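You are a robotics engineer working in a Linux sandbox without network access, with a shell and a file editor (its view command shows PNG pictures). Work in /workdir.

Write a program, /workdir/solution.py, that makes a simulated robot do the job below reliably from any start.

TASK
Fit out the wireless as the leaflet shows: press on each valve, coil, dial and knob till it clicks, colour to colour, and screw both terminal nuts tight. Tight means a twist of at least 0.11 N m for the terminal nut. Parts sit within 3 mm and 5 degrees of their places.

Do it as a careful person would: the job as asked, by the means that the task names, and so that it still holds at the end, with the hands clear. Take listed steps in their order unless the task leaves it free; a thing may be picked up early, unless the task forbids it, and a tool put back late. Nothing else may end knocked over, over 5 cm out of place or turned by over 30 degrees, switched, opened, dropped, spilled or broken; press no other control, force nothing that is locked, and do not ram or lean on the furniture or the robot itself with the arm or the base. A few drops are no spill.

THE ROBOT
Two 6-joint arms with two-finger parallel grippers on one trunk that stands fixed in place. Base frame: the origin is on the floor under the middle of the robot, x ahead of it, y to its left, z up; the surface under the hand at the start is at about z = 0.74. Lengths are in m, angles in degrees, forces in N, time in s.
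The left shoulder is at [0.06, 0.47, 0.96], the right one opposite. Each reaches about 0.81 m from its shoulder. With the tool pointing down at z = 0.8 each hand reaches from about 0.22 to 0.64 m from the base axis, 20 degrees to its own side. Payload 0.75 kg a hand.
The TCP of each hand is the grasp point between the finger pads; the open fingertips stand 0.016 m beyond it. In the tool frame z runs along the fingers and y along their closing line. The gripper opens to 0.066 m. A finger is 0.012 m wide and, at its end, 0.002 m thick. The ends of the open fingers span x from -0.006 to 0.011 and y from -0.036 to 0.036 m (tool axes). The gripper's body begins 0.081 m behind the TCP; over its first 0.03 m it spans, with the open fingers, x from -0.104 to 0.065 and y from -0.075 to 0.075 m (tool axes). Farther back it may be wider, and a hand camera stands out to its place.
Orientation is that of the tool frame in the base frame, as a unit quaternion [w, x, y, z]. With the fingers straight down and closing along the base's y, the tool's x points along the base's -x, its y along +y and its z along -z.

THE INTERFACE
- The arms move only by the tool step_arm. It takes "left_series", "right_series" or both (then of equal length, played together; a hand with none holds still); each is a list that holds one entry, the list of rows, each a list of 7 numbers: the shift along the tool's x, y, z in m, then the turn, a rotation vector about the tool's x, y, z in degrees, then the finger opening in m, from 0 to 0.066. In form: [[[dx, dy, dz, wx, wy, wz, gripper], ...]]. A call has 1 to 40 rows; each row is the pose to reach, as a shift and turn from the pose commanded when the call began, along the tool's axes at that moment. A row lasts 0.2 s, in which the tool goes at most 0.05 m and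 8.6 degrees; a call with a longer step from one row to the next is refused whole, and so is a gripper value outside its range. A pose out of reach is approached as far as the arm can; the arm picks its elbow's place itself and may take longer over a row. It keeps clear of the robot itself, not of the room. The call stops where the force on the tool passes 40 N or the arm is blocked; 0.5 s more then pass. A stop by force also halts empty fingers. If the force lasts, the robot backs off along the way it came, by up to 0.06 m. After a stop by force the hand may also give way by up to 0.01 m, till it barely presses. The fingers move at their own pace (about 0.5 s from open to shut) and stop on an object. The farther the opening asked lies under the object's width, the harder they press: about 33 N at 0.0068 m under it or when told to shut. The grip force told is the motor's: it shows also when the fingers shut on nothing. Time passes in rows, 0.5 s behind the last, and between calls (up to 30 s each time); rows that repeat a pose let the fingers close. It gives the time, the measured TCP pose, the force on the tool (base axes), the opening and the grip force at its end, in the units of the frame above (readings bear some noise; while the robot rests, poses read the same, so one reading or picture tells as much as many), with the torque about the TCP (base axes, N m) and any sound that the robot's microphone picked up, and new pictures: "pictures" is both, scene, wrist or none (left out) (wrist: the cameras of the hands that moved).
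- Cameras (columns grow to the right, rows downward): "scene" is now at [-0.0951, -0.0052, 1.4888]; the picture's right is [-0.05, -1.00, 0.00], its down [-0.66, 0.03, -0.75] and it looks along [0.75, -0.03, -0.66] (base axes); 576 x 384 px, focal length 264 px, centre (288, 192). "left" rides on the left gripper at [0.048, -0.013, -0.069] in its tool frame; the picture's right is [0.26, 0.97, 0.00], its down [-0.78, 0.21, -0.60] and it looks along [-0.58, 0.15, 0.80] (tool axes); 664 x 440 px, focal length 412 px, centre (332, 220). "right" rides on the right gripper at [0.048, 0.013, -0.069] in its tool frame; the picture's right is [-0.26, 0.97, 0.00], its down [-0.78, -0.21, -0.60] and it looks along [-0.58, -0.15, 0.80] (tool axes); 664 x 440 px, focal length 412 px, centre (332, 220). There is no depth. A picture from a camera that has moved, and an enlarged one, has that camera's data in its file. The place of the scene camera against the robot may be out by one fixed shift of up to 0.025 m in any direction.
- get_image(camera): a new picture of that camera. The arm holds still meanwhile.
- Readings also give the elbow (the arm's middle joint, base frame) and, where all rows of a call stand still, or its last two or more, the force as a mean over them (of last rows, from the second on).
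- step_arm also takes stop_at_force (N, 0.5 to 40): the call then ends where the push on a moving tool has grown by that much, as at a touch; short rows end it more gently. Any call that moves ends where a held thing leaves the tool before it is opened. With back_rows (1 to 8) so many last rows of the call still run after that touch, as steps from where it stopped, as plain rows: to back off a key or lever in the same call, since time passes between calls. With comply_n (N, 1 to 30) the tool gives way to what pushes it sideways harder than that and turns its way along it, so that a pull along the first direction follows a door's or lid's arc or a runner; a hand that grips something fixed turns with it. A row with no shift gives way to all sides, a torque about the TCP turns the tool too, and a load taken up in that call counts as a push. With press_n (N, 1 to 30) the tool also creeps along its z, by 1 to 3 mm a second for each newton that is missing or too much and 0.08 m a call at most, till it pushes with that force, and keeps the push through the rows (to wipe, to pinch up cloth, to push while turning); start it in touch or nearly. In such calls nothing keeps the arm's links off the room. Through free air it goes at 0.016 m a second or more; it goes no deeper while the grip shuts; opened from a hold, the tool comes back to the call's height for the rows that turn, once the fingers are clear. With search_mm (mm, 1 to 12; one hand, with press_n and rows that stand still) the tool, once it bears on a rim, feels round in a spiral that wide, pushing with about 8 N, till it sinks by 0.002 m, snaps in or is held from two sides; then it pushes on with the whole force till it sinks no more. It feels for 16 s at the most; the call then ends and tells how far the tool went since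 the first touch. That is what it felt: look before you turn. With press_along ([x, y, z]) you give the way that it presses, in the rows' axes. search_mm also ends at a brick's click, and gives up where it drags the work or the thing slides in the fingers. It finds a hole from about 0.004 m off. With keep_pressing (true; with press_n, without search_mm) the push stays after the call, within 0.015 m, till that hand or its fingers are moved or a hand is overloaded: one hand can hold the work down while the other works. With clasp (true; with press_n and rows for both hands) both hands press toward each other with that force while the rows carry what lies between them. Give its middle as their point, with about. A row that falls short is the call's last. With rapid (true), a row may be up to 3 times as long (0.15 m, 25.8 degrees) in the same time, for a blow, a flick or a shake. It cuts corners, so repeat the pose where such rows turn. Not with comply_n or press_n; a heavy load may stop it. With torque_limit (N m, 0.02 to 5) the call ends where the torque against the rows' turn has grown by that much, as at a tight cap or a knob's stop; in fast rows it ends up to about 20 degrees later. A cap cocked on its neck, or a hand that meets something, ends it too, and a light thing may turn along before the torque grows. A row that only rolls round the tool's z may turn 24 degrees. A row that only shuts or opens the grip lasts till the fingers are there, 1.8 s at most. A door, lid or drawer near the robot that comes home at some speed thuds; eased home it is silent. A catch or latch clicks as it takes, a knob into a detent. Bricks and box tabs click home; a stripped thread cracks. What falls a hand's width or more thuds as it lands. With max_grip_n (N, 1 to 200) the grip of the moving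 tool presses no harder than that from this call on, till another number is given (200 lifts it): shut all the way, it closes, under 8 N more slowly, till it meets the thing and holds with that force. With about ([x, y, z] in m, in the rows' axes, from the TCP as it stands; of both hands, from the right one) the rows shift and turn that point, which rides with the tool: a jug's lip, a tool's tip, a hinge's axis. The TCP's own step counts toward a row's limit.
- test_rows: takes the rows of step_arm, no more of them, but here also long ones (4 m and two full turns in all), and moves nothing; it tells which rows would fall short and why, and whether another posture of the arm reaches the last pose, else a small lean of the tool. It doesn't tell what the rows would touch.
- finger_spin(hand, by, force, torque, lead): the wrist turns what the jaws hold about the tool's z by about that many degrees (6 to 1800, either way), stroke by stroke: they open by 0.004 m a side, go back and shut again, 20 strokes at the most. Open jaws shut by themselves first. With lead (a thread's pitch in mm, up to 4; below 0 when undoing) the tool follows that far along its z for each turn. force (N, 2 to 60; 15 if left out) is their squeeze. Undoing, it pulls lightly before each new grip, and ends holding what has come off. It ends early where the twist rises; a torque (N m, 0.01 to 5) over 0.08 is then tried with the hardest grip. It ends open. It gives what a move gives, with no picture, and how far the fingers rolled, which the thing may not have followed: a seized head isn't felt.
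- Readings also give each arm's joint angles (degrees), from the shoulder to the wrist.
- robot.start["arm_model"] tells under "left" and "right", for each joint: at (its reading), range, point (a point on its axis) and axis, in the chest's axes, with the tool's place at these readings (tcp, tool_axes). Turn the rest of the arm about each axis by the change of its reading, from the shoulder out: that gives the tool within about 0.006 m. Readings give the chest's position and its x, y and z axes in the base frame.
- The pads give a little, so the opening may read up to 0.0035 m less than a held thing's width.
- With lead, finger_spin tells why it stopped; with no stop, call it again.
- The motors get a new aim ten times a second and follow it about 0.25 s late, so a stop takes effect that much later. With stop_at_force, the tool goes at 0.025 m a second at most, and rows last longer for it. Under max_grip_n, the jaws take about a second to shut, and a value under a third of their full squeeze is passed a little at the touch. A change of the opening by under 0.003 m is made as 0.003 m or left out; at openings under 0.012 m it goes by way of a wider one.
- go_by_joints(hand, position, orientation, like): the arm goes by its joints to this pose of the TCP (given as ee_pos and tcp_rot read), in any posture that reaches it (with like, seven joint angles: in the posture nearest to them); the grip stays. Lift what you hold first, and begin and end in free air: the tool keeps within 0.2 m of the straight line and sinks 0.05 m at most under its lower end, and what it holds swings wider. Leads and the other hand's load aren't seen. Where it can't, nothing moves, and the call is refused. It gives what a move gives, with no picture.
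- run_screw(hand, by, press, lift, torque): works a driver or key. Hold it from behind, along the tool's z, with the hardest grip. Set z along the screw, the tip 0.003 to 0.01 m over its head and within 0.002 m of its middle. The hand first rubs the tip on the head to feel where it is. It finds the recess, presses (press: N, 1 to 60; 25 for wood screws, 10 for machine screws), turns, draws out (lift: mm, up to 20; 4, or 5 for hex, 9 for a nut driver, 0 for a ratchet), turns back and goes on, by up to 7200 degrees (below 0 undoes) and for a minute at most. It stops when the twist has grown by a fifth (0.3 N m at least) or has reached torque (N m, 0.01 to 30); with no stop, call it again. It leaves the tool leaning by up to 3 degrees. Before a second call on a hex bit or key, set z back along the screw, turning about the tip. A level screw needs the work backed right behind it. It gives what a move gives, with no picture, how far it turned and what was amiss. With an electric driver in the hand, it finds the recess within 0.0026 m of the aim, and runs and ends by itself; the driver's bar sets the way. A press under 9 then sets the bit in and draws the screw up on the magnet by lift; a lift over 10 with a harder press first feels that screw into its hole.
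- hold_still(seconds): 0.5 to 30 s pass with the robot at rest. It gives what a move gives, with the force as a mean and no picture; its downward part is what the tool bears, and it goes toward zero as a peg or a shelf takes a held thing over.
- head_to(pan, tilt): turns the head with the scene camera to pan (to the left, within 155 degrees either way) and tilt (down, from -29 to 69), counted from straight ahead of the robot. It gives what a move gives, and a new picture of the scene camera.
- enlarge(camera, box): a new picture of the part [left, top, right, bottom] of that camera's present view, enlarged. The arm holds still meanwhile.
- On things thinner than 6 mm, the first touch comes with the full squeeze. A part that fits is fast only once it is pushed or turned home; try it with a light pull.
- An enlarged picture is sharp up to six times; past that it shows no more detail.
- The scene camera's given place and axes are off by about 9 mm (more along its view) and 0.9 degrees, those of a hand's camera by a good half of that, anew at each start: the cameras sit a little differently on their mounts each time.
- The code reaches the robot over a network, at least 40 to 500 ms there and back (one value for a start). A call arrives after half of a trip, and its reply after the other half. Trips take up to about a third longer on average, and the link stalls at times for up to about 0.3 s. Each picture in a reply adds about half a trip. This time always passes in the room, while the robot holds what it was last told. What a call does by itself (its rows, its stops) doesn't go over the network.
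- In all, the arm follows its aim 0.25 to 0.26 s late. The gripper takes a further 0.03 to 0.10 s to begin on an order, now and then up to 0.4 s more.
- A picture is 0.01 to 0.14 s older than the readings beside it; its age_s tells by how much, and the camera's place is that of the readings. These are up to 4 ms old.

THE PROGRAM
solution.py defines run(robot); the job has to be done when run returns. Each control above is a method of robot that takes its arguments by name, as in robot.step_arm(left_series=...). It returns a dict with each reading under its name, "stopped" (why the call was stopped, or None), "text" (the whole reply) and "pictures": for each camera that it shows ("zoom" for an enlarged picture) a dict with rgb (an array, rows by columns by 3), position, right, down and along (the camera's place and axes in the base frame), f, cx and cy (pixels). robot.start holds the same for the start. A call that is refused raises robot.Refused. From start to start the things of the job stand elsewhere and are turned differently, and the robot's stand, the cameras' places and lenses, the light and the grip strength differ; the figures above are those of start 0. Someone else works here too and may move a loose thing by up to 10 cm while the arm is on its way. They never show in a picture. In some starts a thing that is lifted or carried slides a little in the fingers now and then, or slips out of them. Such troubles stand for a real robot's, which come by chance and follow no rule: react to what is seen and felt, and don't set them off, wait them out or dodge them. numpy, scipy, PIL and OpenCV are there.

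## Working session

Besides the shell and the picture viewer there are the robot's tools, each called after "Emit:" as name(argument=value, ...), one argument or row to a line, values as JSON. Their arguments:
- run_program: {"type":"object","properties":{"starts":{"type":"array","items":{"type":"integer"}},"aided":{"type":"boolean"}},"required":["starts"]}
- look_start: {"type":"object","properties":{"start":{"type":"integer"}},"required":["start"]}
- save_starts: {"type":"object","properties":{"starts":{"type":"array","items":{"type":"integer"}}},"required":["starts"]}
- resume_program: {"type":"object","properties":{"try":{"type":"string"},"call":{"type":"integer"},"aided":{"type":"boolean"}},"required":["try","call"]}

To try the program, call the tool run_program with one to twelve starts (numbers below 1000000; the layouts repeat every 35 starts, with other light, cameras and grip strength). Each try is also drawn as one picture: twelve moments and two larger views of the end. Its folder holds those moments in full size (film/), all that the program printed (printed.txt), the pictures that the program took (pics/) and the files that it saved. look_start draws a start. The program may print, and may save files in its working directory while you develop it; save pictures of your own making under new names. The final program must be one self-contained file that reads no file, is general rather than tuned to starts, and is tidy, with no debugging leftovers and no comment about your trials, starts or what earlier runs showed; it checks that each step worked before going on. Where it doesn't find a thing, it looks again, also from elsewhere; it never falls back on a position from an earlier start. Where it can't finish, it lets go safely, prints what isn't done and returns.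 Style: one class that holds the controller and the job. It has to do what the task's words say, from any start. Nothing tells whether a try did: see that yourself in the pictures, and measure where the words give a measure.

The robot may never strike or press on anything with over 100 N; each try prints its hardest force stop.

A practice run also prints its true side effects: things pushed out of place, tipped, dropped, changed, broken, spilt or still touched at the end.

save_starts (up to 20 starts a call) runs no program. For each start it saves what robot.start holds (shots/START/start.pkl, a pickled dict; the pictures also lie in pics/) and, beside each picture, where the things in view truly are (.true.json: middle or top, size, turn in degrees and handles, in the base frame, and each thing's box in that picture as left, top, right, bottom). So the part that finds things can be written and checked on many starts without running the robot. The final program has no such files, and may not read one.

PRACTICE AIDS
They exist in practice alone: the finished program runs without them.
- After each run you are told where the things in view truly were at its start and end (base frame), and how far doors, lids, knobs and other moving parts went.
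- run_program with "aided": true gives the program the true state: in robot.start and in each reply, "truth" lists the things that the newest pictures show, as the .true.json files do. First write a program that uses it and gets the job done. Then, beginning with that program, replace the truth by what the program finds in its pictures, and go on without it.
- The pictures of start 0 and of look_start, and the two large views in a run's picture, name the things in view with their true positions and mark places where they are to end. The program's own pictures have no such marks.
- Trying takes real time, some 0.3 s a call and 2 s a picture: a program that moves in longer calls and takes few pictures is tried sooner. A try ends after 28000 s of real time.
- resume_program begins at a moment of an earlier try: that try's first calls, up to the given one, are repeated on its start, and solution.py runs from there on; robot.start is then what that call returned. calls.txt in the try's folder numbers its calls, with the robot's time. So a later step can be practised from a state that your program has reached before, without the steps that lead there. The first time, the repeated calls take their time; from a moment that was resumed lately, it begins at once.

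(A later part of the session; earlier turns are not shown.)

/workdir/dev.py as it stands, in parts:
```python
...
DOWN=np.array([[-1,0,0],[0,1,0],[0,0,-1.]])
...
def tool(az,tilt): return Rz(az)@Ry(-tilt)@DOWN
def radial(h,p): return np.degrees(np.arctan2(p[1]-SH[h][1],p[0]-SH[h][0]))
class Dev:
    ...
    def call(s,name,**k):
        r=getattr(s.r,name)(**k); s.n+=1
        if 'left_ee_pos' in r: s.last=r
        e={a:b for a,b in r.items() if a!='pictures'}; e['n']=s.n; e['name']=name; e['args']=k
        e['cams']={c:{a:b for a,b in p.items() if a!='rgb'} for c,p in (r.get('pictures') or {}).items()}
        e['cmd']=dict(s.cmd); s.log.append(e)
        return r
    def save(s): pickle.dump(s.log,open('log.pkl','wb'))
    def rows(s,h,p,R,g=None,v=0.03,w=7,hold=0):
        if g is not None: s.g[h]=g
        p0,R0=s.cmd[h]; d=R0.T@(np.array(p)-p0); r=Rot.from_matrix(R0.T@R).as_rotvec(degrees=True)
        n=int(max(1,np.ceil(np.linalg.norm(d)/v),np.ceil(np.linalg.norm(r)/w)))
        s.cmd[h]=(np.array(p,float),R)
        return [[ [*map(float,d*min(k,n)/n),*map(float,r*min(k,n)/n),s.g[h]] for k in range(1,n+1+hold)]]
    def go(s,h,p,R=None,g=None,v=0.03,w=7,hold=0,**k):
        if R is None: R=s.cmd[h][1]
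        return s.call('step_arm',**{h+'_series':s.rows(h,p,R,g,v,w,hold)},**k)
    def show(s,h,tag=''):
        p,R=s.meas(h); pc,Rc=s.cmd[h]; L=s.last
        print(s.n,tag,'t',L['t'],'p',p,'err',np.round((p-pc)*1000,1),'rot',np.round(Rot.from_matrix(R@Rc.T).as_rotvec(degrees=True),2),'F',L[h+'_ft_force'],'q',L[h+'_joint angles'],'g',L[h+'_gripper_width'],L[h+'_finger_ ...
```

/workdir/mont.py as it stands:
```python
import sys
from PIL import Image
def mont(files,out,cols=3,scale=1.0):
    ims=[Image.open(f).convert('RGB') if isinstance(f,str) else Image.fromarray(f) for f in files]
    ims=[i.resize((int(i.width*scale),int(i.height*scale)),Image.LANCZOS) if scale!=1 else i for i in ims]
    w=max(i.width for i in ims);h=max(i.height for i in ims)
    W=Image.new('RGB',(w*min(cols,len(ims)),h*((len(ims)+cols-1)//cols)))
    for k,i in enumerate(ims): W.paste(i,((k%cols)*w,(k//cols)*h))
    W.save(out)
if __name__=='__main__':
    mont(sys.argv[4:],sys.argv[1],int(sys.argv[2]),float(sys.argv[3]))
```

View /workdir/v/a.png

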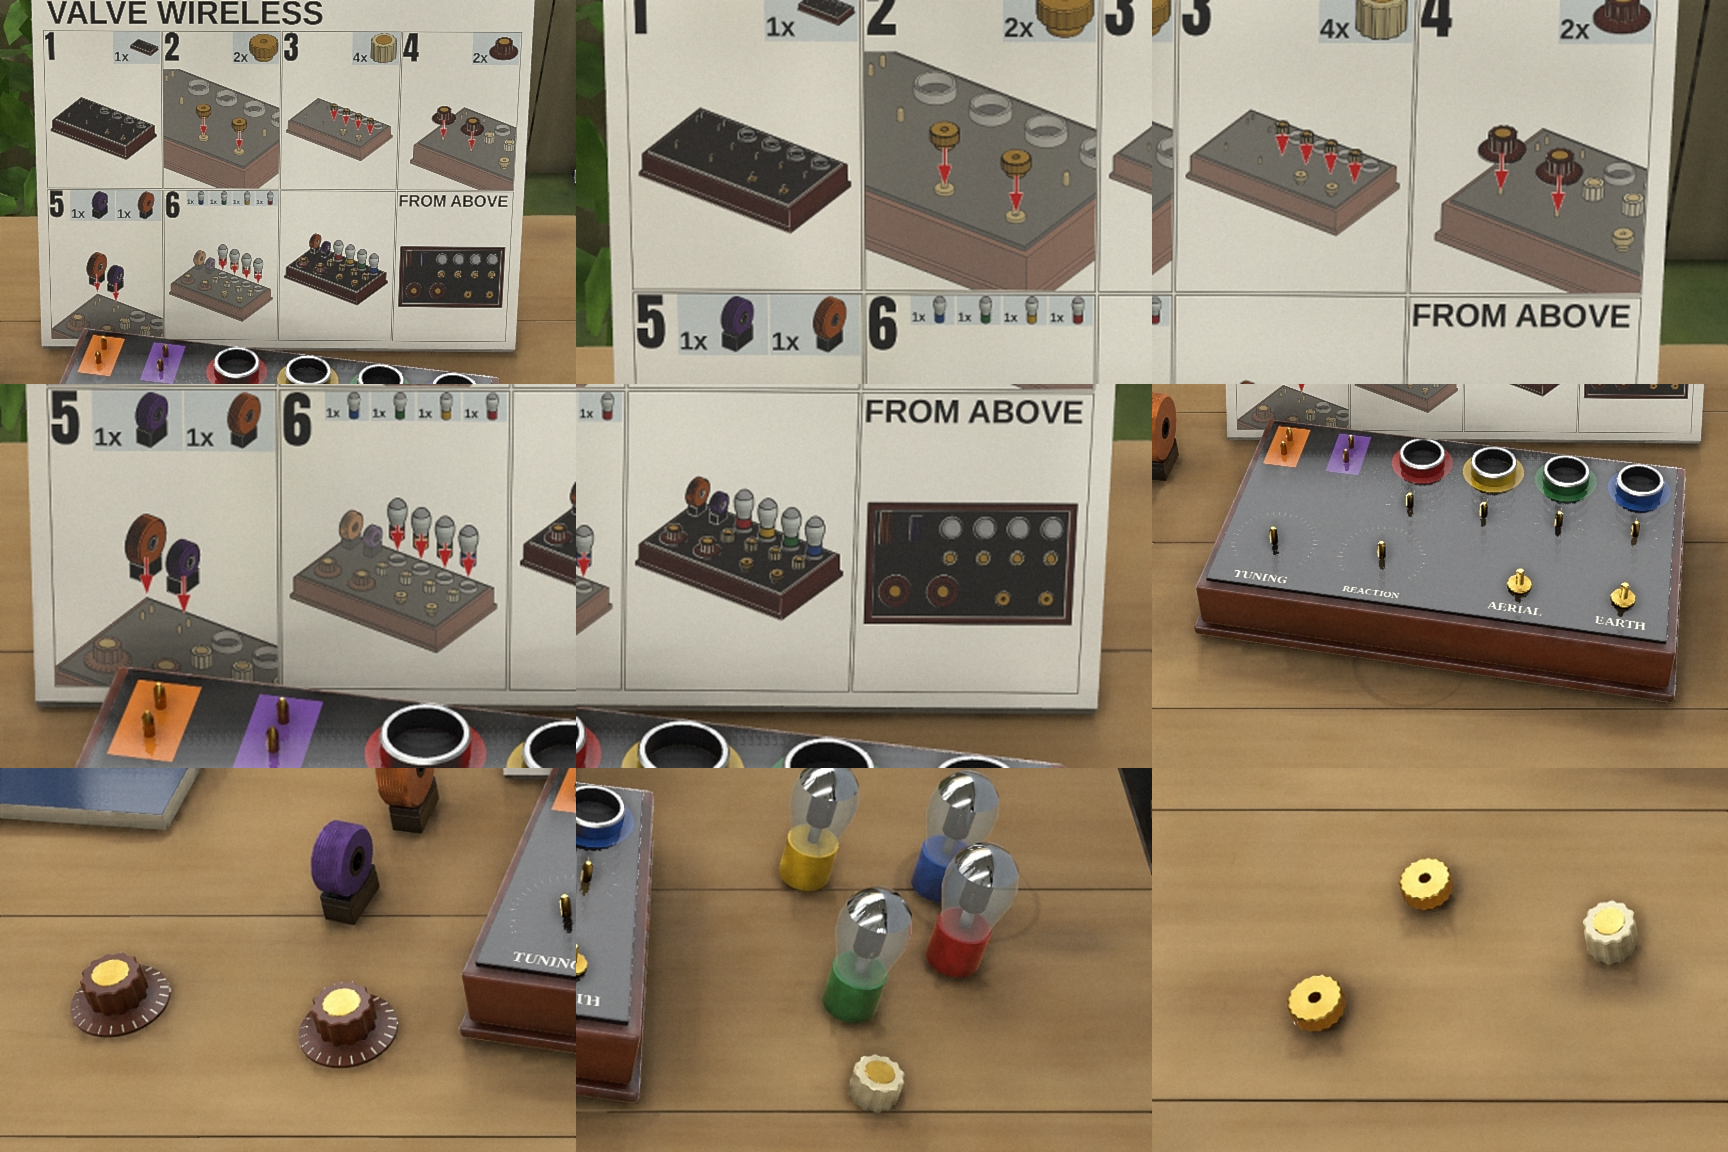

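```bash
cd /workdir; rm v/a.png; python3 mont.py v/a.png 3 0.8 runs/005_start0/pics/0{59,60,61,63,64,66}_right.png; tail -12 runs/005_start0/calls.txt
```

```text
45 45.0 s step_arm
46 45.8 s step_arm
47 46.7 s step_arm
48 47.5 s step_arm
49 48.8 s step_arm
50 50.3 s step_arm
51 51.8 s step_arm
52 53.5 s step_arm
53 55.4 s step_arm
54 58.5 s step_arm
55 60.5 s step_arm
56 62.2 s step_arm
```

View /workdir/v/a.png

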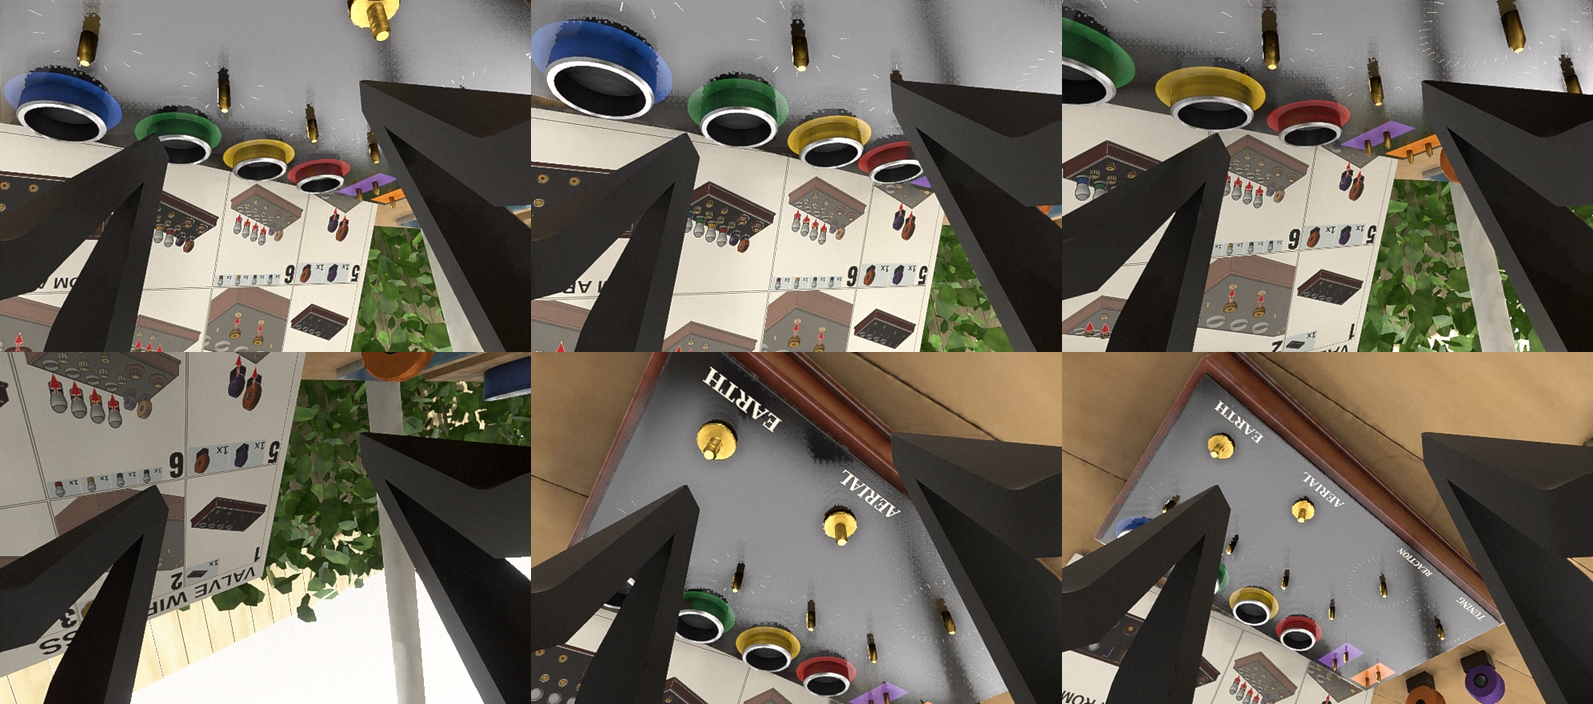

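```bash
cd /workdir
python3 - <<'E'
import re
s=open('dev.py').read()
s=s.replace("e['cams']={c:{a:b for a,b in p.items() if a!='rgb'} for c,p in (r.get('pictures') or {}).items()}","e['cams']=dict(r.get('pictures') or {})")
s+='''
    def zoom(s,cam,P,w,ref):
        p=ref; d=np.array(P)-p['position']; z=d@p['along']
        u,v=p['cx']+p['f']*(d@p['right'])/z, p['cy']+p['f']*(d@p['down'])/z
        H,W=p['rgb'].shape[:2]; u=np.clip(u,w,W-w); v=np.clip(v,w*H/W,H-w*H/W)
        return s.call('enlarge',camera=cam,box=[int(u-w),int(v-w*H/W),int(u+w),int(v+w*H/W)])
'''
open('dev.py','w').write(s)
E
cat > solution.py <<'E'
import sys,os; sys.path.insert(0,'/workdir')
from dev import *
def run(robot):
    d=Dev(robot)
    d.call('step_arm',left_series=d.rows('left',[0.35,0.35,1.05],DOWN),right_series=d.rows('right',[0.35,-0.35,1.05],DOWN))
    r=d.call('head_to',pan=0,tilt=42); sc=r['pictures']['scene']
    T={t['name']:t for t in robot.start['truth']}
    c=np.array(T['valve wireless']['centre'])
    d.zoom('scene',c,60,sc)
    for h,sg in (('right',-1),('left',1)):
        for P,t,da in [([0.45,0.1,0.95],0,0),([0.45,0.05,0.90],5,-30),([0.48,0.12,0.86],0,30),([0.52,0.10,0.85],10,0),([0.56,0.08,0.87],20,0),([0.56,0.08,0.87],20,25),([0.56,0.08,0.87],20,-25),([0.56,0.16,0.86],5,20),([0.56,0.16,0.86],5,60),([0.60,0.20,0.89],20,40),([0.60,0.05,0.86],40,0),([0.40,0.0,0.85],10,-45),([0.40,0.0,0.85],30,-45),([0.38,0.1,0.95],15,-30),([0.45,0.25,0.92],0,20)]:
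            P=np.array(P); P[1]*=sg
            d.go(h,P,tool(radial(h,P)-sg*da,t),hold=2,pictures='wrist'); d.show(h)
        d.go(h,[0.35,0.35*sg,1.05],DOWN)
    # gripper views
    P=np.array([0.36,-0.08,0.95]); d.go('right',P,tool(90,80)); d.zoom('scene',P+[0,-0.1,0],100,sc)
    r=d.go('left',[0.36,0.15,0.95],tool(-90,50),pictures='wrist')
    d.go('left',[0.35,0.35,1.05],DOWN)
    d.go('right',[0.40,-0.2,1.0],tool(30,75))
    for g in (0.066,0.05,0.036,0.026,0.02,0.0):
        d.go('right',d.cmd['right'][0],g=g,hold=3,pictures='wrist'); d.show('right')
    P=np.array([0.56,-0.12,0.90]); d.go('right',P,tool(35,30),g=0.04)
    for x in (0.62,0.63,0.635,0.64,0.645,0.65,0.655):
        c0=dict(d.cmd); rows=d.rows('right',[x,-0.06,0.85],tool(35,30)); d.cmd=c0
        r=d.call('test_rows',right_series=rows); print(x,r['text'][-300:], [k for k in r if k not in d.last])
    d.save()
E
```

```text
(no output)
```

Emit:
run_program(
  starts=[10],
  aided=true,
)

```text
start 10: the program crashed; ended at 0 s after 1 calls; force stops 0; side effects: none; picture: runs/006_start10/film.png
truly, at the start (base frame, m): valve wireless middle [0.593, -0.027, 0.776], turned -86.0 degrees; red valve middle [0.554, -0.4, 0.784], turned -103.0 degrees; yellow valve middle [0.675, -0.288, 0.784], turned -107.0 degrees; green valve middle [0.585, -0.273, 0.784], turned -67.0 degrees; blue valve middle [0.623, -0.354, 0.784], turned -113.0 degrees; orange coil middle [0.654, 0.221, 0.777], turned -83.0 degrees; purple coil middle [0.721, 0.328, 0.77], turned -85.0 degrees; large brown dial middle [0.535, 0.239, 0.752], turned -75.0 degrees; large brown dial middle [0.47, 0.341, 0.752], turned -116.0 degrees; small cream knob middle [0.434, -0.194, 0.749], turned -104.0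 degrees; small cream knob middle [0.499, -0.263, 0.749], turned -80.0 degrees; small cream knob middle [0.484, -0.439, 0.749], turned -89.0 degrees; small cream knob middle [0.465, 0.26, 0.749], turned -56.0 degrees; terminal nut middle [0.386, 0.185, 0.748], turned -65.0 degrees; terminal nut middle [0.568, 0.385, 0.748], turned -101.0 degrees
truly, at the end (base frame, m): valve wireless middle [0.593, -0.027, 0.776], turned -86.0 degrees; red valve middle [0.554, -0.4, 0.784], turned -103.0 degrees; yellow valve middle [0.675, -0.288, 0.784], turned -107.0 degrees; green valve middle [0.585, -0.273, 0.784], turned -67.0 degrees; blue valve middle [0.623, -0.354, 0.784], turned -113.0 degrees; orange coil middle [0.654, 0.221, 0.777], turned -83.0 degrees; purple coil middle [0.721, 0.328, 0.77], turned -85.0 degrees; large brown dial middle [0.535, 0.239, 0.752], turned -75.0 degrees; large brown dial middle [0.47, 0.341, 0.752], turned -116.0 degrees; small cream knob middle [0.434, -0.194, 0.749], turned -104.0 degrees; small cream knob middle [0.499, -0.263, 0.749], turned -80.0 degrees; small cream knob middle [0.484, -0.439, 0.749], turned -89.0 degrees; small cream knob middle [0.465, 0.26, 0.749], turned -56.0 degrees; terminal nut middle [0.386, 0.185, 0.748], turned -65.0 degrees; terminal nut middle [0.568, 0.385, 0.748], turned -101.0 degrees
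Traceback (most recent call last):
  File "solution.py", line 5, in run
    d.call('step_arm',left_series=d.rows('left',[0.35,0.35,1.05],DOWN),right_series=d.rows('right',[0.35,-0.35,1.05],DOWN))
    ~~~~~~^^^^^^^^^^^^^^^^^^^^^^^^^^^^^^^^^^^^^^^^^^^^^^^^^^^^^^^^^^^^^^^^^^^^^^^^^^^^^^^^^^^^^^^^^^^^^^^^^^^^^^^^^^^^^^^^^
  File "/workdir/dev.py", line 17, in call
    r=getattr(s.r,name)(**k); s.n+=1
Refused: give rows for one hand, or as many for the one as for the other
```

```bash
cd /workdir; python3 - <<'E'
s=open('solution.py').read()
s=s.replace("""    d.call('step_arm',left_series=d.rows('left',[0.35,0.35,1.05],DOWN),right_series=d.rows('right',[0.35,-0.35,1.05],DOWN))
""","""    d.go('left',[0.35,0.35,1.05],DOWN); d.go('right',[0.35,-0.35,1.05],DOWN)
""")
open('solution.py','w').write(s)
E
```

```text
(no output)
```

Emit:
run_program(
  starts=[10],
  aided=true,
)

```text
start 10: the program ran to its end; ended at 108 s after 55 calls; force stops 0; side effects: none; picture: runs/007_start10/film.png
truly, at the start (base frame, m): valve wireless middle [0.593, -0.027, 0.776], turned -86.0 degrees; red valve middle [0.554, -0.4, 0.784], turned -103.0 degrees; yellow valve middle [0.675, -0.288, 0.784], turned -107.0 degrees; green valve middle [0.585, -0.273, 0.784], turned -67.0 degrees; blue valve middle [0.623, -0.354, 0.784], turned -113.0 degrees; orange coil middle [0.654, 0.221, 0.777], turned -83.0 degrees; purple coil middle [0.721, 0.328, 0.77], turned -85.0 degrees; large brown dial middle [0.535, 0.239, 0.752], turned -75.0 degrees; large brown dial middle [0.47, 0.341, 0.752], turned -116.0 degrees; small cream knob middle [0.434, -0.194, 0.749], turned -104.0 degrees; small cream knob middle [0.499, -0.263, 0.749], turned -80.0 degrees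; small cream knob middle [0.484, -0.439, 0.749], turned -89.0 degrees; small cream knob middle [0.465, 0.26, 0.749], turned -56.0 degrees; terminal nut middle [0.386, 0.185, 0.748], turned -65.0 degrees; terminal nut middle [0.568, 0.385, 0.748], turned -101.0 degrees
truly, at the end (base frame, m): valve wireless middle [0.593, -0.027, 0.776], turned -86.0 degrees; red valve middle [0.554, -0.4, 0.784], turned -103.0 degrees; yellow valve middle [0.675, -0.288, 0.784], turned -107.0 degrees; green valve middle [0.585, -0.273, 0.784], turned -67.0 degrees; blue valve middle [0.623, -0.354, 0.784], turned -113.0 degrees; orange coil middle [0.654, 0.221, 0.777], turned -83.0 degrees; purple coil middle [0.721, 0.328, 0.77], turned -85.0 degrees; large brown dial middle [0.535, 0.239, 0.752], turned -75.0 degrees; large brown dial middle [0.47, 0.341, 0.752], turned -116.0 degrees; small cream knob middle [0.434, -0.194, 0.749], turned -104.0 degrees; small cream knob middle [0.499, -0.263, 0.749], turned -80.0 degrees; small cream knob middle [0.484, -0.439, 0.749], turned -89.0 degrees; small cream knob middle [0.465, 0.26, 0.749], turned -56.0 degrees; terminal nut middle [0.386, 0.185, 0.748], turned -65.0 degrees; terminal nut middle [0.568, 0.385, 0.748], turned -101.0 degrees; leaflet middle [0.848, -0.006, 0.873], turned -86.0 degrees
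4.6 p [0.5592 0.1584 0.8619] err [-0.8 -1.6  1.9] rot [-0.1   0.16 -0.07] F [-9.9, 5.4, 2.2] q [30.5, 55.4, 0.0, 38.5, 4.5, 83.8, -61.9] g 0.066 0.1 
30  t 66.8 p [0.5994 0.2009 0.8747] err [ -0.6   0.9 -15.3] rot [ 0.26  1.38 -0.05] F [25.3, -10.0, -2.2] q [21.9, 47.6, 0.0, 53.0, 15.4, 67.0, -49.1] g 0.066 0.0 
31  t 69.2 p [0.5966 0.0495 0.8598] err [-3.4 -0.5 -0.2] rot [ 0.29  0.85 -0.02] F [-15.2, 11.4, 2.6] q [38.0, 50.5, 0.0, 57.0, 0.3, 33.3, 0.0] g 0.066 0.0 
32  t 71.8 p [ 3.985e-01 -1.000e-04  8.517e-01] err [-1.5 -0.1  1.7] rot [ 0.47 -0.41 -0.52] F [-12.2, 17.7, 0.2] q [56.9, 48.2, 0.0, 54.8, -8.3, 70.6, 49.5] g 0.066 0.1 
33  t 73.6 p [0.4004 0.0012 0.8383] err [  0.4   1.2 -11.7] rot [1.37 0.59 0.2 ] F [9.0, -16.2, -5.3] q [62.0, 42.6, 0.0, 72.7, -30.9, 51.4, 69.3] g 0.066 0.1 
34  t 75.8 p [0.3806 0.0975 0.943 ] err [ 0.6 -2.5 -7. ] rot [ 0.41  0.36 -0.2 ] F [7.1, -10.2, -3.5] q [52.6, 20.6, 0.0, 85.6, -9.1, 62.1, 36.6] g 0.066 0.0 
35  t 78.2 p [0.4488 0.2517 0.9211] err [-1.2  1.7  1.1] rot [-0.26 -0.01  0.5 ] F [-9.3, 5.4, -2.0] q [29.2, 20.8, 0.0, 88.4, 0.2, 70.7, -19.8] g 0.066 0.0 
42  t 96.2 p [ 0.3919 -0.1729  0.987 ] err [ -8.1  27.1 -13. ] rot [ 0.97 -0.19 13.76] F [7.1, 5.9, -6.0] q [40.2, -1.1, 0.0, 139.7, 173.4, 34.5, -174.8] g 0.066 0.0 
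43  t 98.0 p [ 0.3922 -0.1735  0.987 ] err [ -7.8  26.5 -13. ] rot [ 1.22 -0.15 13.21] F [6.7, 4.7, -3.4] q [40.4, -1.2, 0.0, 139.8, 174.8, 34.5, -175.6] g 0.0502 0.0 
44  t 99.6 p [ 0.3907 -0.1728  0.9865] err [ -9.3  27.2 -13.5] rot [ 1.12 -0.06 13.91] F [6.2, 6.7, -2.6] q [40.3, -1.2, 0.0, 139.9, 173.6, 34.5, -174.7] g 0.036 0.1 
45  t 101.2 p [ 0.3917 -0.174   0.9866] err [ -8.3  26.  -13.4] rot [ 1.27  0.03 13.27] F [5.8, 2.6, -3.9] q [40.4, -1.2, 0.0, 139.9, 174.7, 34.5, -175.3] g 0.0261 0.0 
46  t 103.0 p [ 0.3901 -0.1729  0.9856] err [ -9.9  27.1 -14.4] rot [ 0.81  0.12 13.89] F [2.7, 3.9, -6.7] q [40.4, -1.2, 0.0, 139.9, 173.7, 34.2, -175.0] g 0.0201 0.0 
47  t 104.8 p [ 0.3913 -0.1743  0.9855] err [ -8.7  25.7 -14.5] rot [ 0.96  0.21 13.24] F [6.0, 3.5, -6.8] q [40.4, -1.3, 0.0, 139.9, 174.6, 34.1, -175.4] g 0.0 24.9 
0.62 every row is in reach ['every row is in reach']
0.63 every row is in reach ['every row is in reach']
0.635 every row is in reach ['every row is in reach']
0.64 every row is in reach ['every row is in reach']
0.645 every row is in reach ['every row is in reach']
0.65 every row is in reach ['every row is in reach']
0.655 every row is in reach ['every row is in reach']
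```

```bash
cd /workdir; cat > lg.py <<'E'
import pickle,glob
from mont import mont
def load(run):
    f=glob.glob(f'/workdir/runs/{run:03d}_*/log.pkl')[0]
    return pickle.load(open(f,'rb'))
def pics(run):
    return [(e['n'],c,p,e) for e in load(run) for c,p in e['cams'].items()]
E
python3 -c "
from lg import *
P=pics(7); print([(n,c) for n,c,p,e in P])
mont([p['rgb'] for n,c,p,e in P if n in (4,7,12,23,28,29,38,39,45)],'v/a.png',3,0.85)
"
```

```text
[(3, 'scene'), (4, 'zoom'), (5, 'right'), (6, 'right'), (7, 'right'), (8, 'right'), (9, 'right'), (10, 'right'), (11, 'right'), (12, 'right'), (13, 'right'), (14, 'right'), (15, 'right'), (16, 'right'), (17, 'right'), (18, 'right'), (19, 'right'), (21, 'left'), (22, 'left'), (23, 'left'), (24, 'left'), (25, 'left'), (26, 'left'), (27, 'left'), (28, 'left'), (29, 'left'), (30, 'left'), (31, 'left'), (32, 'left'), (33, 'left'), (34, 'left'), (35, 'left'), (38, 'zoom'), (39, 'left'), (42, 'right'), (43, 'right'), (44, 'right'), (45, 'right'), (46, 'right'), (47, 'right')]
```

View /workdir/v/a.png

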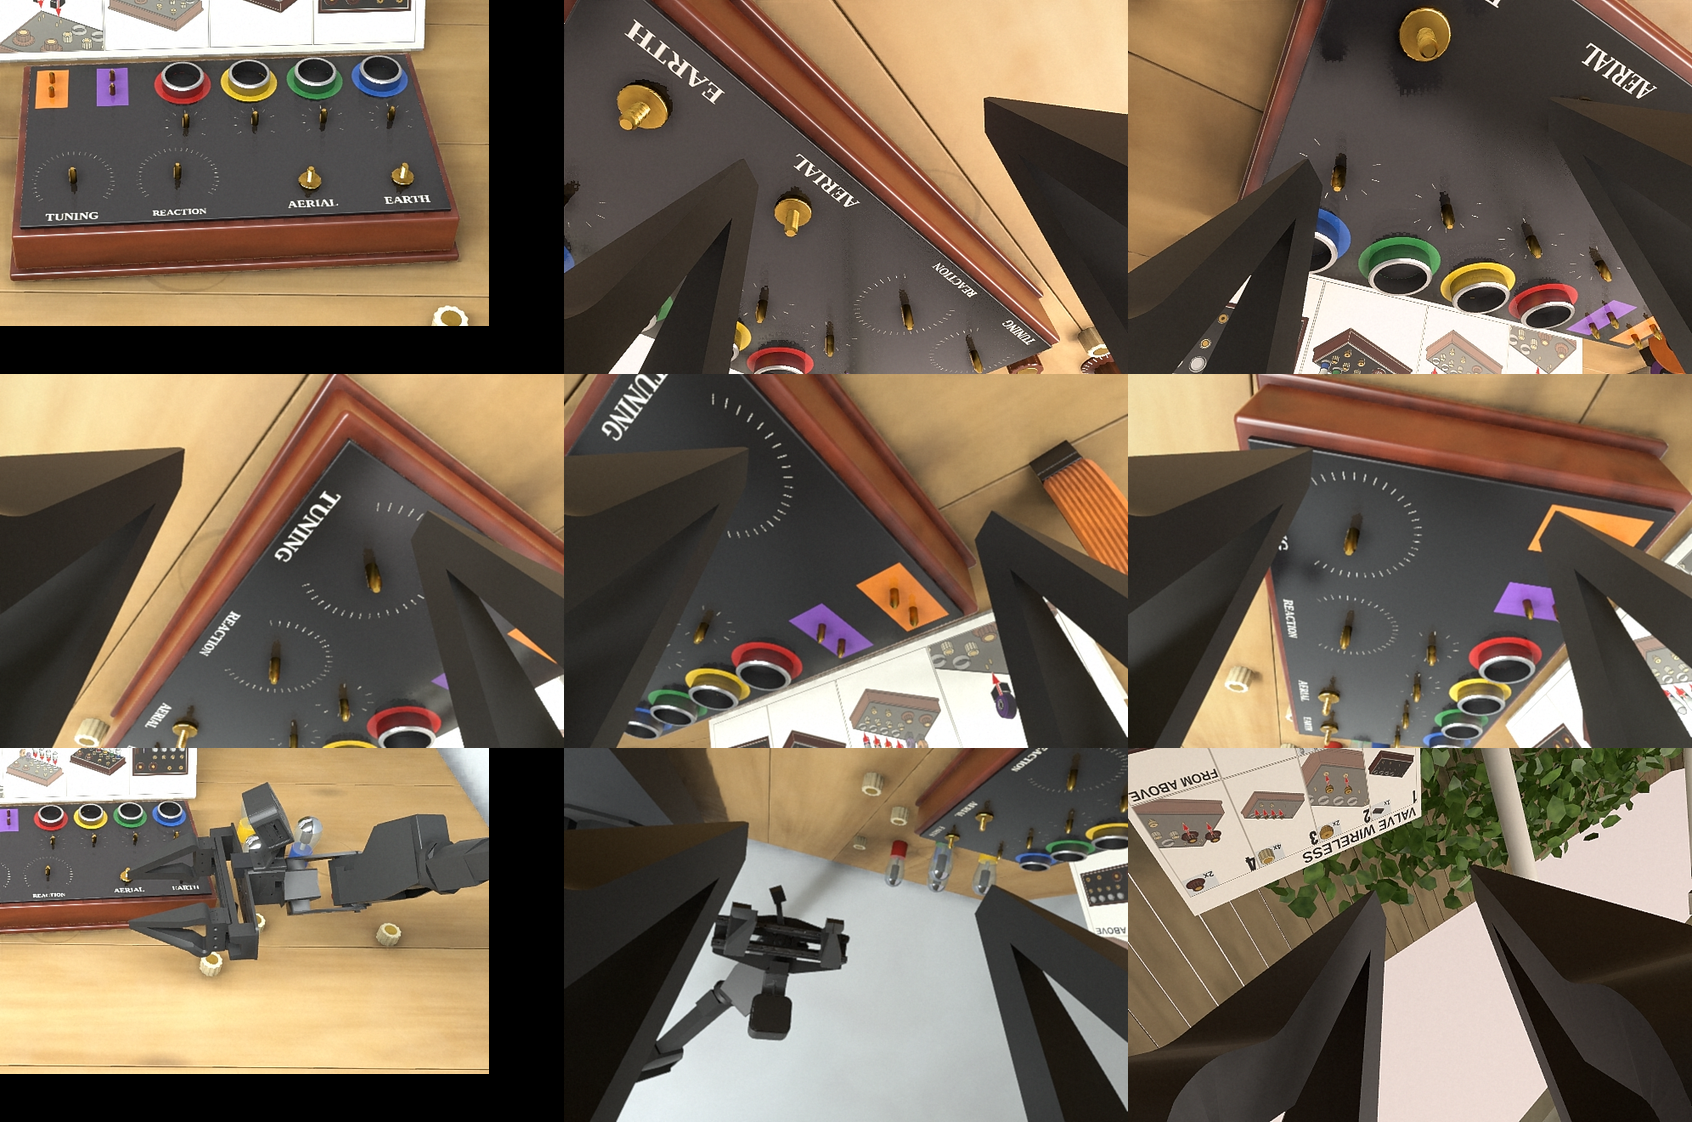

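```bash
cd /workdir; cat > geo.py <<'E'
import numpy as np, cv2
from scipy.spatial.transform import Rotation as Rot
class Cam:
    def __init__(s,p):
        s.rgb=p.get('rgb'); s.t=np.array(p['position'],float)
        U,_,V=np.linalg.svd(np.array([p['right'],p['down'],p['along']],float).T); s.R=U@V
        s.f=p['f']; s.c=np.array([p['cx'],p['cy']])-0.5
    def copy(s,R=None,t=None):
        import copy; c=copy.copy(s)
        if R is not None: c.R=R
        if t is not None: c.t=t
        return c
    def px(s,P):
        Q=(np.asarray(P)-s.t)@s.R
        return s.c+s.f*Q[...,:2]/Q[...,2:]
    def ray(s,uv):
        uv=np.asarray(uv,float); d=np.concatenate([(uv-s.c)/s.f,np.ones(uv.shape[:-1]+(1,))],-1)@s.R.T
        return d
    def onz(s,uv,z):
        d=s.ray(uv); return s.t+d*((z-s.t[2])/d[...,2:])
    def moved(s,x,about=None):
        Q=Rot.from_rotvec(x[:3]).as_matrix(); a=s.t if about is None else about
        return s.copy(Q@s.R,a+Q@(s.t-a)+x[3:6])
    def infr(s,R,t):
        return s.copy(R.T@s.R,R.T@(s.t-t))
def Rz(a): return Rot.from_euler('z',a,degrees=True).as_matrix()
def chassis_truth(e):
    t=[t for t in e['truth'] if t['name']=='valve wireless'][0]
    return Rz(t['yaw']),np.array([*t['centre'][:2],0.74])
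E
python3 - <<'E'
from lg import *; from geo import *
P=pics(7); n,c,p,e=P[1]
cam=Cam(p).infr(*chassis_truth(e))
from scipy.optimize import least_squares
s=4000
xs=np.arange(-0.2,0.2,1/s); ys=np.arange(0.13,-0.13,-1/s)
X,Y=np.meshgrid(xs,ys); uv=cam.px(np.stack([X,Y,0*X+0.05],-1)).astype(np.float32)
im=cv2.remap(cam.rgb,uv[...,0],uv[...,1],cv2.INTER_CUBIC)
for x in np.arange(-0.2,0.2,0.02):
    u=int((x+0.2)*s); cv2.line(im,(u,0),(u,2000),(0,255,255),1); cv2.putText(im,f'{x*1000:.0f}',(u+2,15),0,0.5,(0,0,255),1)
for y in np.arange(-0.12,0.13,0.02):
    v=int((0.13-y)*s); cv2.line(im,(0,v),(2000,v),(0,255,255),1); cv2.putText(im,f'{y*1000:.0f}',(2,v-2),0,0.5,(0,0,255),1)
mont([im],'v/a.png',1,1)
E
```

```text
(no output)
```

View /workdir/v/a.png

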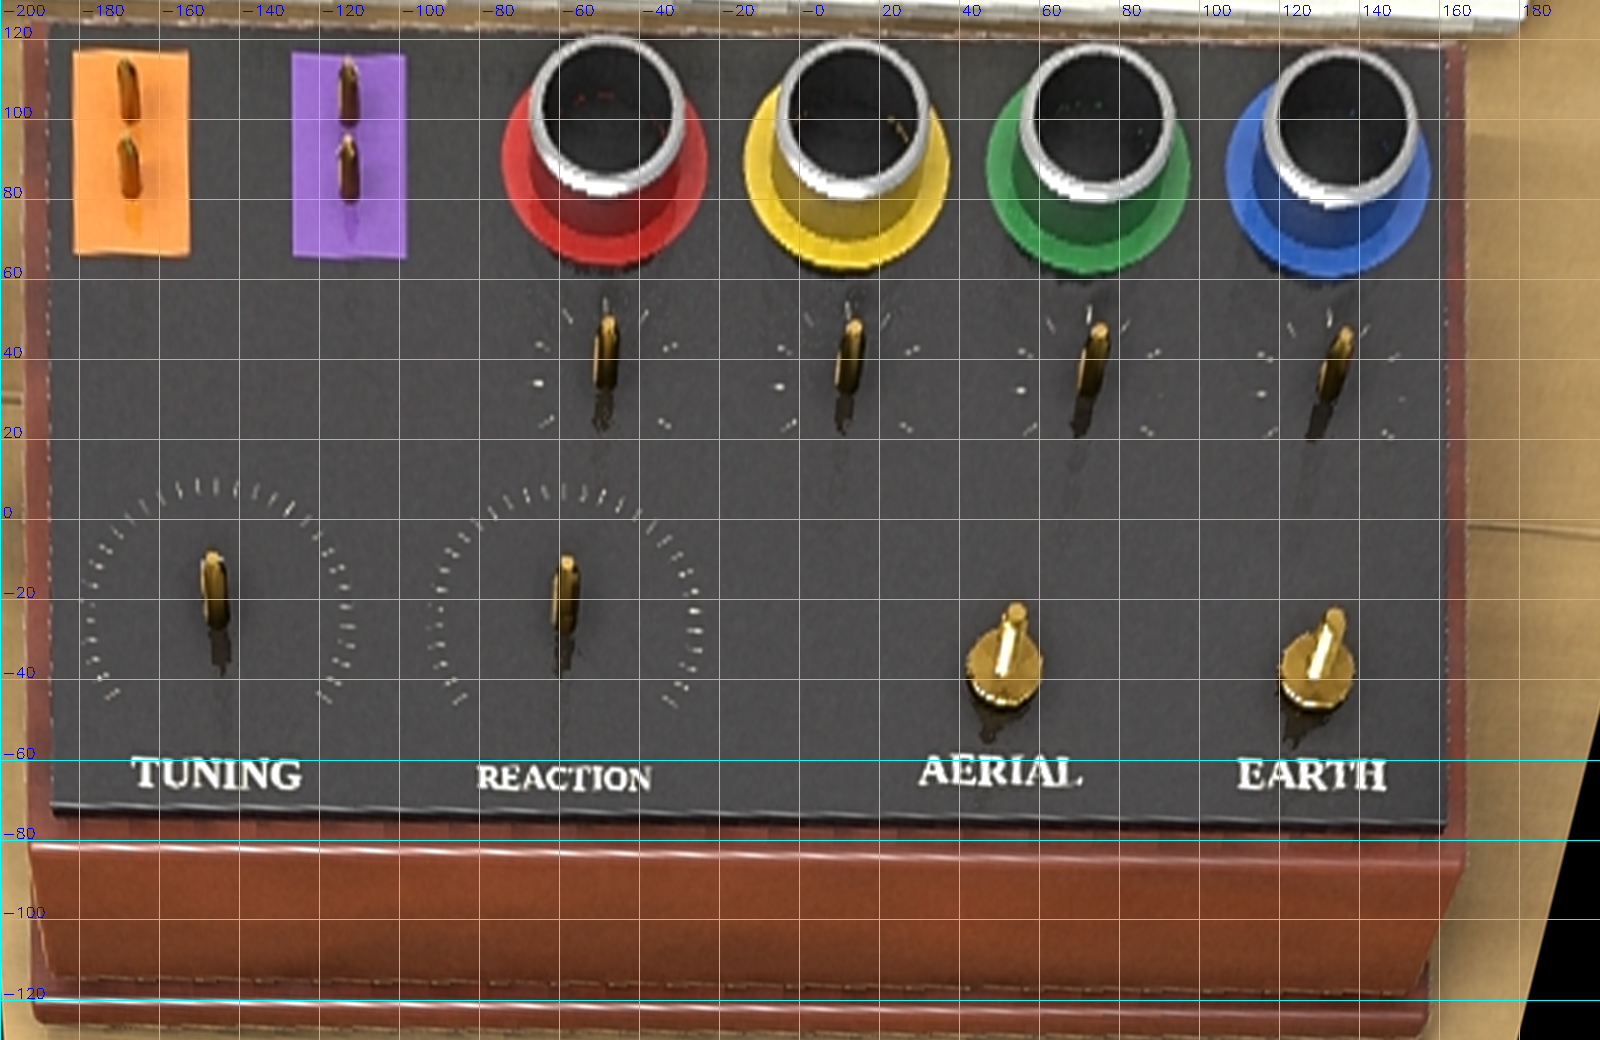

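```bash
cd /workdir; cat > ba.py <<'E'
from lg import *; from geo import *
import sys
CH=dict(light=(1/3,1/3,1/3),red=(1,-.5,-.5),yellow=(.5,.5,-1),green=(-.7,1,-.3),blue=(-.8,-.2,1),orange=(.8,0,-.8),purple=(.3,-1,.7),brass=(.7,.3,-1),wood=(1,-.4,-.6))
CN=list(CH); CM=np.array([CH[c] for c in CN],np.float32)
M0=dict(H=50,pw=170,pd=95,pt=3,vx0=-35,vdx=58.5,vy=63,dr=25,so=18.7,si=15.6,sh=13,kx0=-35,kdx=58.5,ky=11.5,d1=-129.5,d2=-45,dy=-48,t1=62,t2=138,ty=-60,wr=9,wh=3,c1=-150.5,c2=-97.5,cy=65,cw=14,cl=25,sr=3,tr=2.6,pr=2.5,pp=9.5,py=65,bw=180,bd=105,tz=20)
Z=np.array([0,0,1.])
def circ(c,r,n,ch,inside=1,a0=0,a1=360):
    a=np.radians(np.linspace(a0,a1,n,endpoint=False)+(a1-a0)/n/2); e=np.stack([np.cos(a),np.sin(a),0*a],1)
    return np.array(c)+r*e,np.cross(Z,e),-inside*e,np.full(n,CN.index(ch))
def line(a,b,n,ch,inw):
    a=np.array(a,float);b=np.array(b,float);t=(np.arange(n)+.5)/n
    return a+t[:,None]*(b-a),np.tile((b-a)/np.linalg.norm(b-a),(n,1)),np.tile(np.array(inw,float),(n,1)),np.full(n,CN.index(ch))
def post(c,r,z0,z1,n,ch,eye):
    d=eye[:2]*1000-c; D=np.linalg.norm(d); a=np.arctan2(d[1],d[0]); out=[]
    for s in (1,-1):
        b=a+s*np.arccos(min(1,r/D)); e=np.array([np.cos(b),np.sin(b),0])
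        out.append(line(np.r_[c,z0]+r*e,np.r_[c,z1]+r*e,n,ch,-e))
    return out
def model(m,eye):
    H=m['H'];E=[];S=[];G=[]
    def add(g,*e):
        for x in e: E.append(x); G.extend([g]*len(x[0]))
    for k,c in enumerate(['red','yellow','green','blue']):
        p=np.array([m['vx0']+k*m['vdx'],m['vy']])
        add('disc',circ([*p,H],m['dr'],36,c)); add('si',circ([*p,H+m['sh']],m['si'],28,'light',-1))
        a=np.degrees(np.arctan2(*(eye[:2]*1000-p)[::-1]))
        add('so',circ([*p,H+m['sh']],m['so'],12,'light',1,a+90,a+270))
        S.append((*p,m['so']-.5,H,H+m['sh']-.5))
        q=np.array([m['kx0']+k*m['kdx'],m['ky']]); add('spk',*post(q,m['sr'],H+2,H+10,3,'brass',eye)); S.append((*q,m['sr']-.3,H,H+14))
    for x in (m['d1'],m['d2']):
        q=np.array([x,m['dy']]); add('spd',*post(q,m['sr'],H+2,H+12,4,'brass',eye))
    for x in (m['t1'],m['t2']):
        q=np.array([x,m['ty']]); a=np.degrees(np.arctan2(*(eye[:2]*1000-q)[::-1]))
        add('wtop',circ([*q,H+m['wh']],m['wr'],12,'brass',1,a+90,a+270)); add('wbot',circ([*q,H],m['wr'],12,'brass',1,a-90,a+90))
        add('post',*post(q,m['tr'],H+12,H+17,2,'brass',eye)); S.append((*q,m['tr']+.5,H,H+22))
    for x,c in ((m['c1'],'orange'),(m['c2'],'purple')):
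        w,l,y=m['cw'],m['cl'],m['cy']
        for s in (1,-1):
            add('rect',line([x+s*w,y-l,H],[x+s*w,y+l,H],10,c,[-s,0,0]),line([x-w,y+s*l,H],[x+w,y+s*l,H],7,c,[0,-s,0]))
            S.append((x,m['py']+s*m['pp'],m['pr'],H,H+12))
    for s in (1,-1):
        w,l=m['pw'],m['pd']
        add('panel',line([s*w,-l,H-m['pt']*(s*eye[0]*1000>w)],[s*w,l,H-m['pt']*(s*eye[0]*1000>w)],24,'wood',[s,0,0]))
        add('panel',line([-w,s*l,H-m['pt']*(s*eye[1]*1000>l)],[w,s*l,H-m['pt']*(s*eye[1]*1000>l)],40,'wood',[0,s,0]))
        w,l=m['bw'],m['bd']
        if s*eye[0]*1000>w: add('foot',line([s*w,-l+5,0],[s*w,l-5,0],20,'light',[s,0,0]))
        if s*eye[1]*1000>l: add('foot',line([-w+5,s*l,0],[w-5,s*l,0],30,'light',[0,s,0]))
    P,T,N,C=[np.concatenate(x) for x in zip(*E)]
    return P/1000,T,N,C,np.array(S)/1000,np.array(G)
def hidden(P,eye,S):
    d=eye-P; out=np.zeros(len(P),bool)
    for x,y,r,z0,z1 in S:
        t0=np.clip((z0-P[:,2])/d[:,2],0,1); t1=np.clip((z1-P[:,2])/d[:,2],0,1)
        o=P[:,:2]-[x,y]; t=np.clip(-(o*d[:,:2]).sum(1)/(d[:,:2]**2).sum(1),t0,t1)
        out|=(np.linalg.norm(o+t[:,None]*d[:,:2],axis=1)<r)&(t1>t0)
    return out
def fmask(c,shape):
    m=np.zeros(shape,np.uint8)
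    if c in('left','right'):
        for poly in ([(0,255),(195,150),(240,195),(215,440),(0,440)],[(435,85),(664,100),(664,440),(570,440),(432,150)]):
            p=np.array(poly)
            if c=='left': p[:,0]=664-p[:,0]
            cv2.fillPoly(m,[p],1)
        m=cv2.dilate(m,np.ones((45,45),np.uint8))
    return m
def setup(cam,m,mask,margin=0):
    P,T,N,C,S,G=model(m,cam.t)
    uv=cam.px(P); t=cam.px(P+T*1e-4)-uv; n=np.stack([-t[:,1],t[:,0]],1); n/=np.linalg.norm(n,axis=1)[:,None]
    n*=np.sign(((cam.px(P+N*1e-4)-uv)*n).sum(1))[:,None]
    h,w=mask.shape; ok=((P-cam.t)@cam.R[:,2]>0.02)&(uv[:,0]>3-margin)&(uv[:,0]<w-4+margin)&(uv[:,1]>3-margin)&(uv[:,1]<h-4+margin)&~hidden(P,cam.t,S)
    if not margin: ok[ok]&=mask[uv[ok,1].astype(int),uv[ok,0].astype(int)]==0
    i=np.nonzero(ok)[0]
    return i,P[i],uv[i],n[i],C[i],G[i]
def coarse(cam,m,mask,rng=90):
    im=cv2.GaussianBlur(cam.rgb.astype(np.float32),(0,0),3)[::3,::3]@CM.T
    gy,gx=np.gradient(im,axis=(0,1)); mag=np.hypot(gx,gy)+5; ok=(mask[::3,::3]==0)[...,None]
    gx=np.pad(gx/mag*ok,((70,70),(70,70),(0,0)));gy=np.pad(gy/mag*ok,((70,70),(70,70),(0,0)))
    best=(-1,);r=rng//3
    for roll in np.arange(-6,6.1,1.5):
      for dz in (-0.01,0,0.01):
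        c=cam.moved(np.r_[cam.R[:,2]*np.radians(roll),cam.R[:,2]*dz])
        i,P,uv,n,C,G=setup(c,m,mask,60); acc=np.zeros((2*r+1,2*r+1),np.float32)
        for (u,v),nn,ch in zip(np.round(uv/3).astype(int)+70,n,C):
            acc+=np.maximum(0,nn[0]*gx[v-r:v+r+1,u-r:u+r+1,ch]+nn[1]*gy[v-r:v+r+1,u-r:u+r+1,ch])**3
        k=np.unravel_index(acc.argmax(),acc.shape)
        if acc[k]>best[0]: best=(acc[k],c,(np.array(k[::-1])-r)*3)
    s,c,d=best
    return c.moved(np.r_[c.R@np.array([d[1],-d[0],0])/c.f,0,0,0])
def track(cam,m,mask,Ls=(16,12,8,5,4)):
    im=cv2.GaussianBlur(cam.rgb.astype(np.float32),(0,0),0.8)
    for L in Ls:
        i,P,uv,n,C,G=setup(cam,m,mask)
        k=np.arange(-L-2,L+3); xy=(uv[:,None]+k[None,:,None]*n[:,None]).astype(np.float32)
        pr=(cv2.remap(im,xy[...,0],xy[...,1],cv2.INTER_LINEAR,borderMode=cv2.BORDER_REPLICATE)*CM[C][:,None]).sum(2)
        d=(pr[:,2:]-pr[:,:-2])/2; a,b,c=d[:,:-2],d[:,1:-1],d[:,2:]
        pk=(b>a)&(b>=c)&(b>1.5); off=k[2:-2]+np.where(pk,0.5*(a-c)/np.minimum(a-2*b+c,-1e-6),0)
        wt=pk*b**2/(b**2+25)*(b/np.maximum(b.max(1,keepdims=True),1e-3))**2
        J=np.stack([((cam.moved(e*1e-5).px(P)-uv)*n).sum(1)/1e-5 for e in np.eye(6)],1)
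        x=np.zeros(6)
        for sg in np.geomspace(L/2,max(L/6,0.8),8):
            r=off-(J@x)[:,None]; q=wt*np.exp(-.5*(r/sg)**2); W=q.sum(1); tgt=(q*off).sum(1)/(W+1e-9); w=W/(W+0.15)
            x=np.linalg.solve(J.T@(J*w[:,None])/sg**2+np.diag([1/.05**2]*3+[1/.01**2]*3),J.T@(w*tgt)/sg**2)
        cam=cam.moved(x)
    return cam,(i,uv+n*tgt[:,None],n,w,G,tgt-J@x)
def draw(cam,m,mask,s=1):
    im=cv2.resize(cam.rgb,None,fx=s,fy=s,interpolation=cv2.INTER_CUBIC)
    for u in setup(cam,m,mask)[2]: cv2.circle(im,tuple(np.round(((u+.5)*s-.5)*8).astype(int)),8,(0,255,255),-1,cv2.LINE_AA,3)
    return im
if __name__=='__main__':
    V=[]
    for run in (7,):
        for n,c,p,e in pics(run):
            if n in (3,38,39) or n>40: continue
            cam=Cam(p).infr(*chassis_truth(e)); mask=fmask(c,cam.rgb.shape[:2])
            c1=coarse(cam,M0,mask); c2,o=track(c1,M0,mask)
            print(n,c,len(o[0]),round(o[3].mean(),2),np.round(cam.R.T@Rot.from_matrix(c2.R@cam.R.T).as_rotvec(degrees=True),1),np.round((c2.t-cam.t)*1000,1))
            V.append((n,c,cam,c2,mask))
    pickle.dump(V,open('V.pkl','wb'))
    mont([draw(v[3],M0,v[4]) for v in V if v[0] in (4,7,12,23,28,29)],'v/a.png',3,0.85)
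E
time python3 ba.py
```

```text
4 zoom 567 0.74 [ 0.4  0.4 -0.6] [  7.4  -8.  -24.8]
5 right 306 0.75 [-1.7 -1.3  3.8] [  6.4 -10.5  -8.6]
6 right 259 0.57 [ 1.6 -2.2  4.6] [-1.4 -7.1  5.9]
7 right 111 0.59 [-0.1 -1.3  5.2] [ 4.8 -3.7  0.7]
8 right 245 0.52 [-1.8 -1.7  4.1] [ 5.2 -6.7 -9.3]
9 right 142 0.55 [-0.1 -0.8  5.4] [ 7.5 -0.9 -4. ]
10 right 200 0.6 [-1.2 -2.4  4.5] [ 4.7 -4.5 -3.1]
11 right 126 0.54 [ 0.5 -2.5  4.9] [ 1.1 -2.7 -3.3]
12 right 232 0.53 [-1.  -0.7  4.1] [ 9.8 -3.  -3.3]
13 right 258 0.63 [-2.  -2.   3.6] [ 8.1 -0.6 -5.4]
14 right 248 0.66 [-0.4 -2.3  5. ] [ 8.5 -2.7  2.6]
15 right 179 0.47 [-0.5 -2.6  4.6] [ 4.3  0.3 -4.7]
16 right 209 0.65 [ 0.5 -1.4  4.6] [ 2.  -5.  -5.8]
17 right 238 0.61 [ 1.  -2.7  4.3] [ 1.9 -7.4 -3.4]
18 right 306 0.67 [-0.2 -1.3  4.6] [ 6.  -7.  -8.1]
19 right 412 0.64 [-1.7 -1.7  4.3] [ 5.8 -7.3 -8.5]
21 left 353 0.73 [-1.5 -1.4 -1.3] [ 1.9 -8.6 -9. ]
22 left 244 0.59 [ 2.5 -1.5 -2. ] [1.4 0.5 5.6]
23 left 117 0.65 [-2.9 -1.3 -1.8] [ -1.1  -6.2 -11.9]
24 left 216 0.55 [-1.4 -0.8 -2.2] [ 1.2 -3.2 -5.9]
25 left 157 0.6 [-0.8 -1.  -2.3] [-0.6 -0.4 -2.3]
26 left 298 0.64 [-1.7 -0.6 -2.2] [-0.7 -2.9  1. ]
27 left 63 0.64 [ 0.9 -1.  -2.4] [-0.5  3.3 -2.2]
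28 left 226 0.62 [-0.9 -2.3 -2.5] [-2.8  1.4 -0.6]
29 left 291 0.56 [-2.1 -1.1 -1.1] [-4.2 -1.9  2.8]
30 left 240 0.7 [-1.9 -1.4 -3.1] [-5.   3.9  2.1]
31 left 149 0.43 [-1.   0.9 -2.4] [-1.2  2.5 -0.4]
32 left 251 0.61 [ 1.6 -0.5 -1.9] [ 1.8  2.6 -5.3]
33 left 226 0.6 [ 2.1  1.1 -1.8] [ 0.3  0.5 -2.9]
34 left 241 0.67 [ 1.3 -0.5 -2.2] [ 0.2 -3.6 -0.9]
35 left 319 0.64 [-0.5 -1.9 -2.8] [-2.7 -1.7  2. ]
real	0m26.291s
user	0m26.213s
sys	0m0.176s
```

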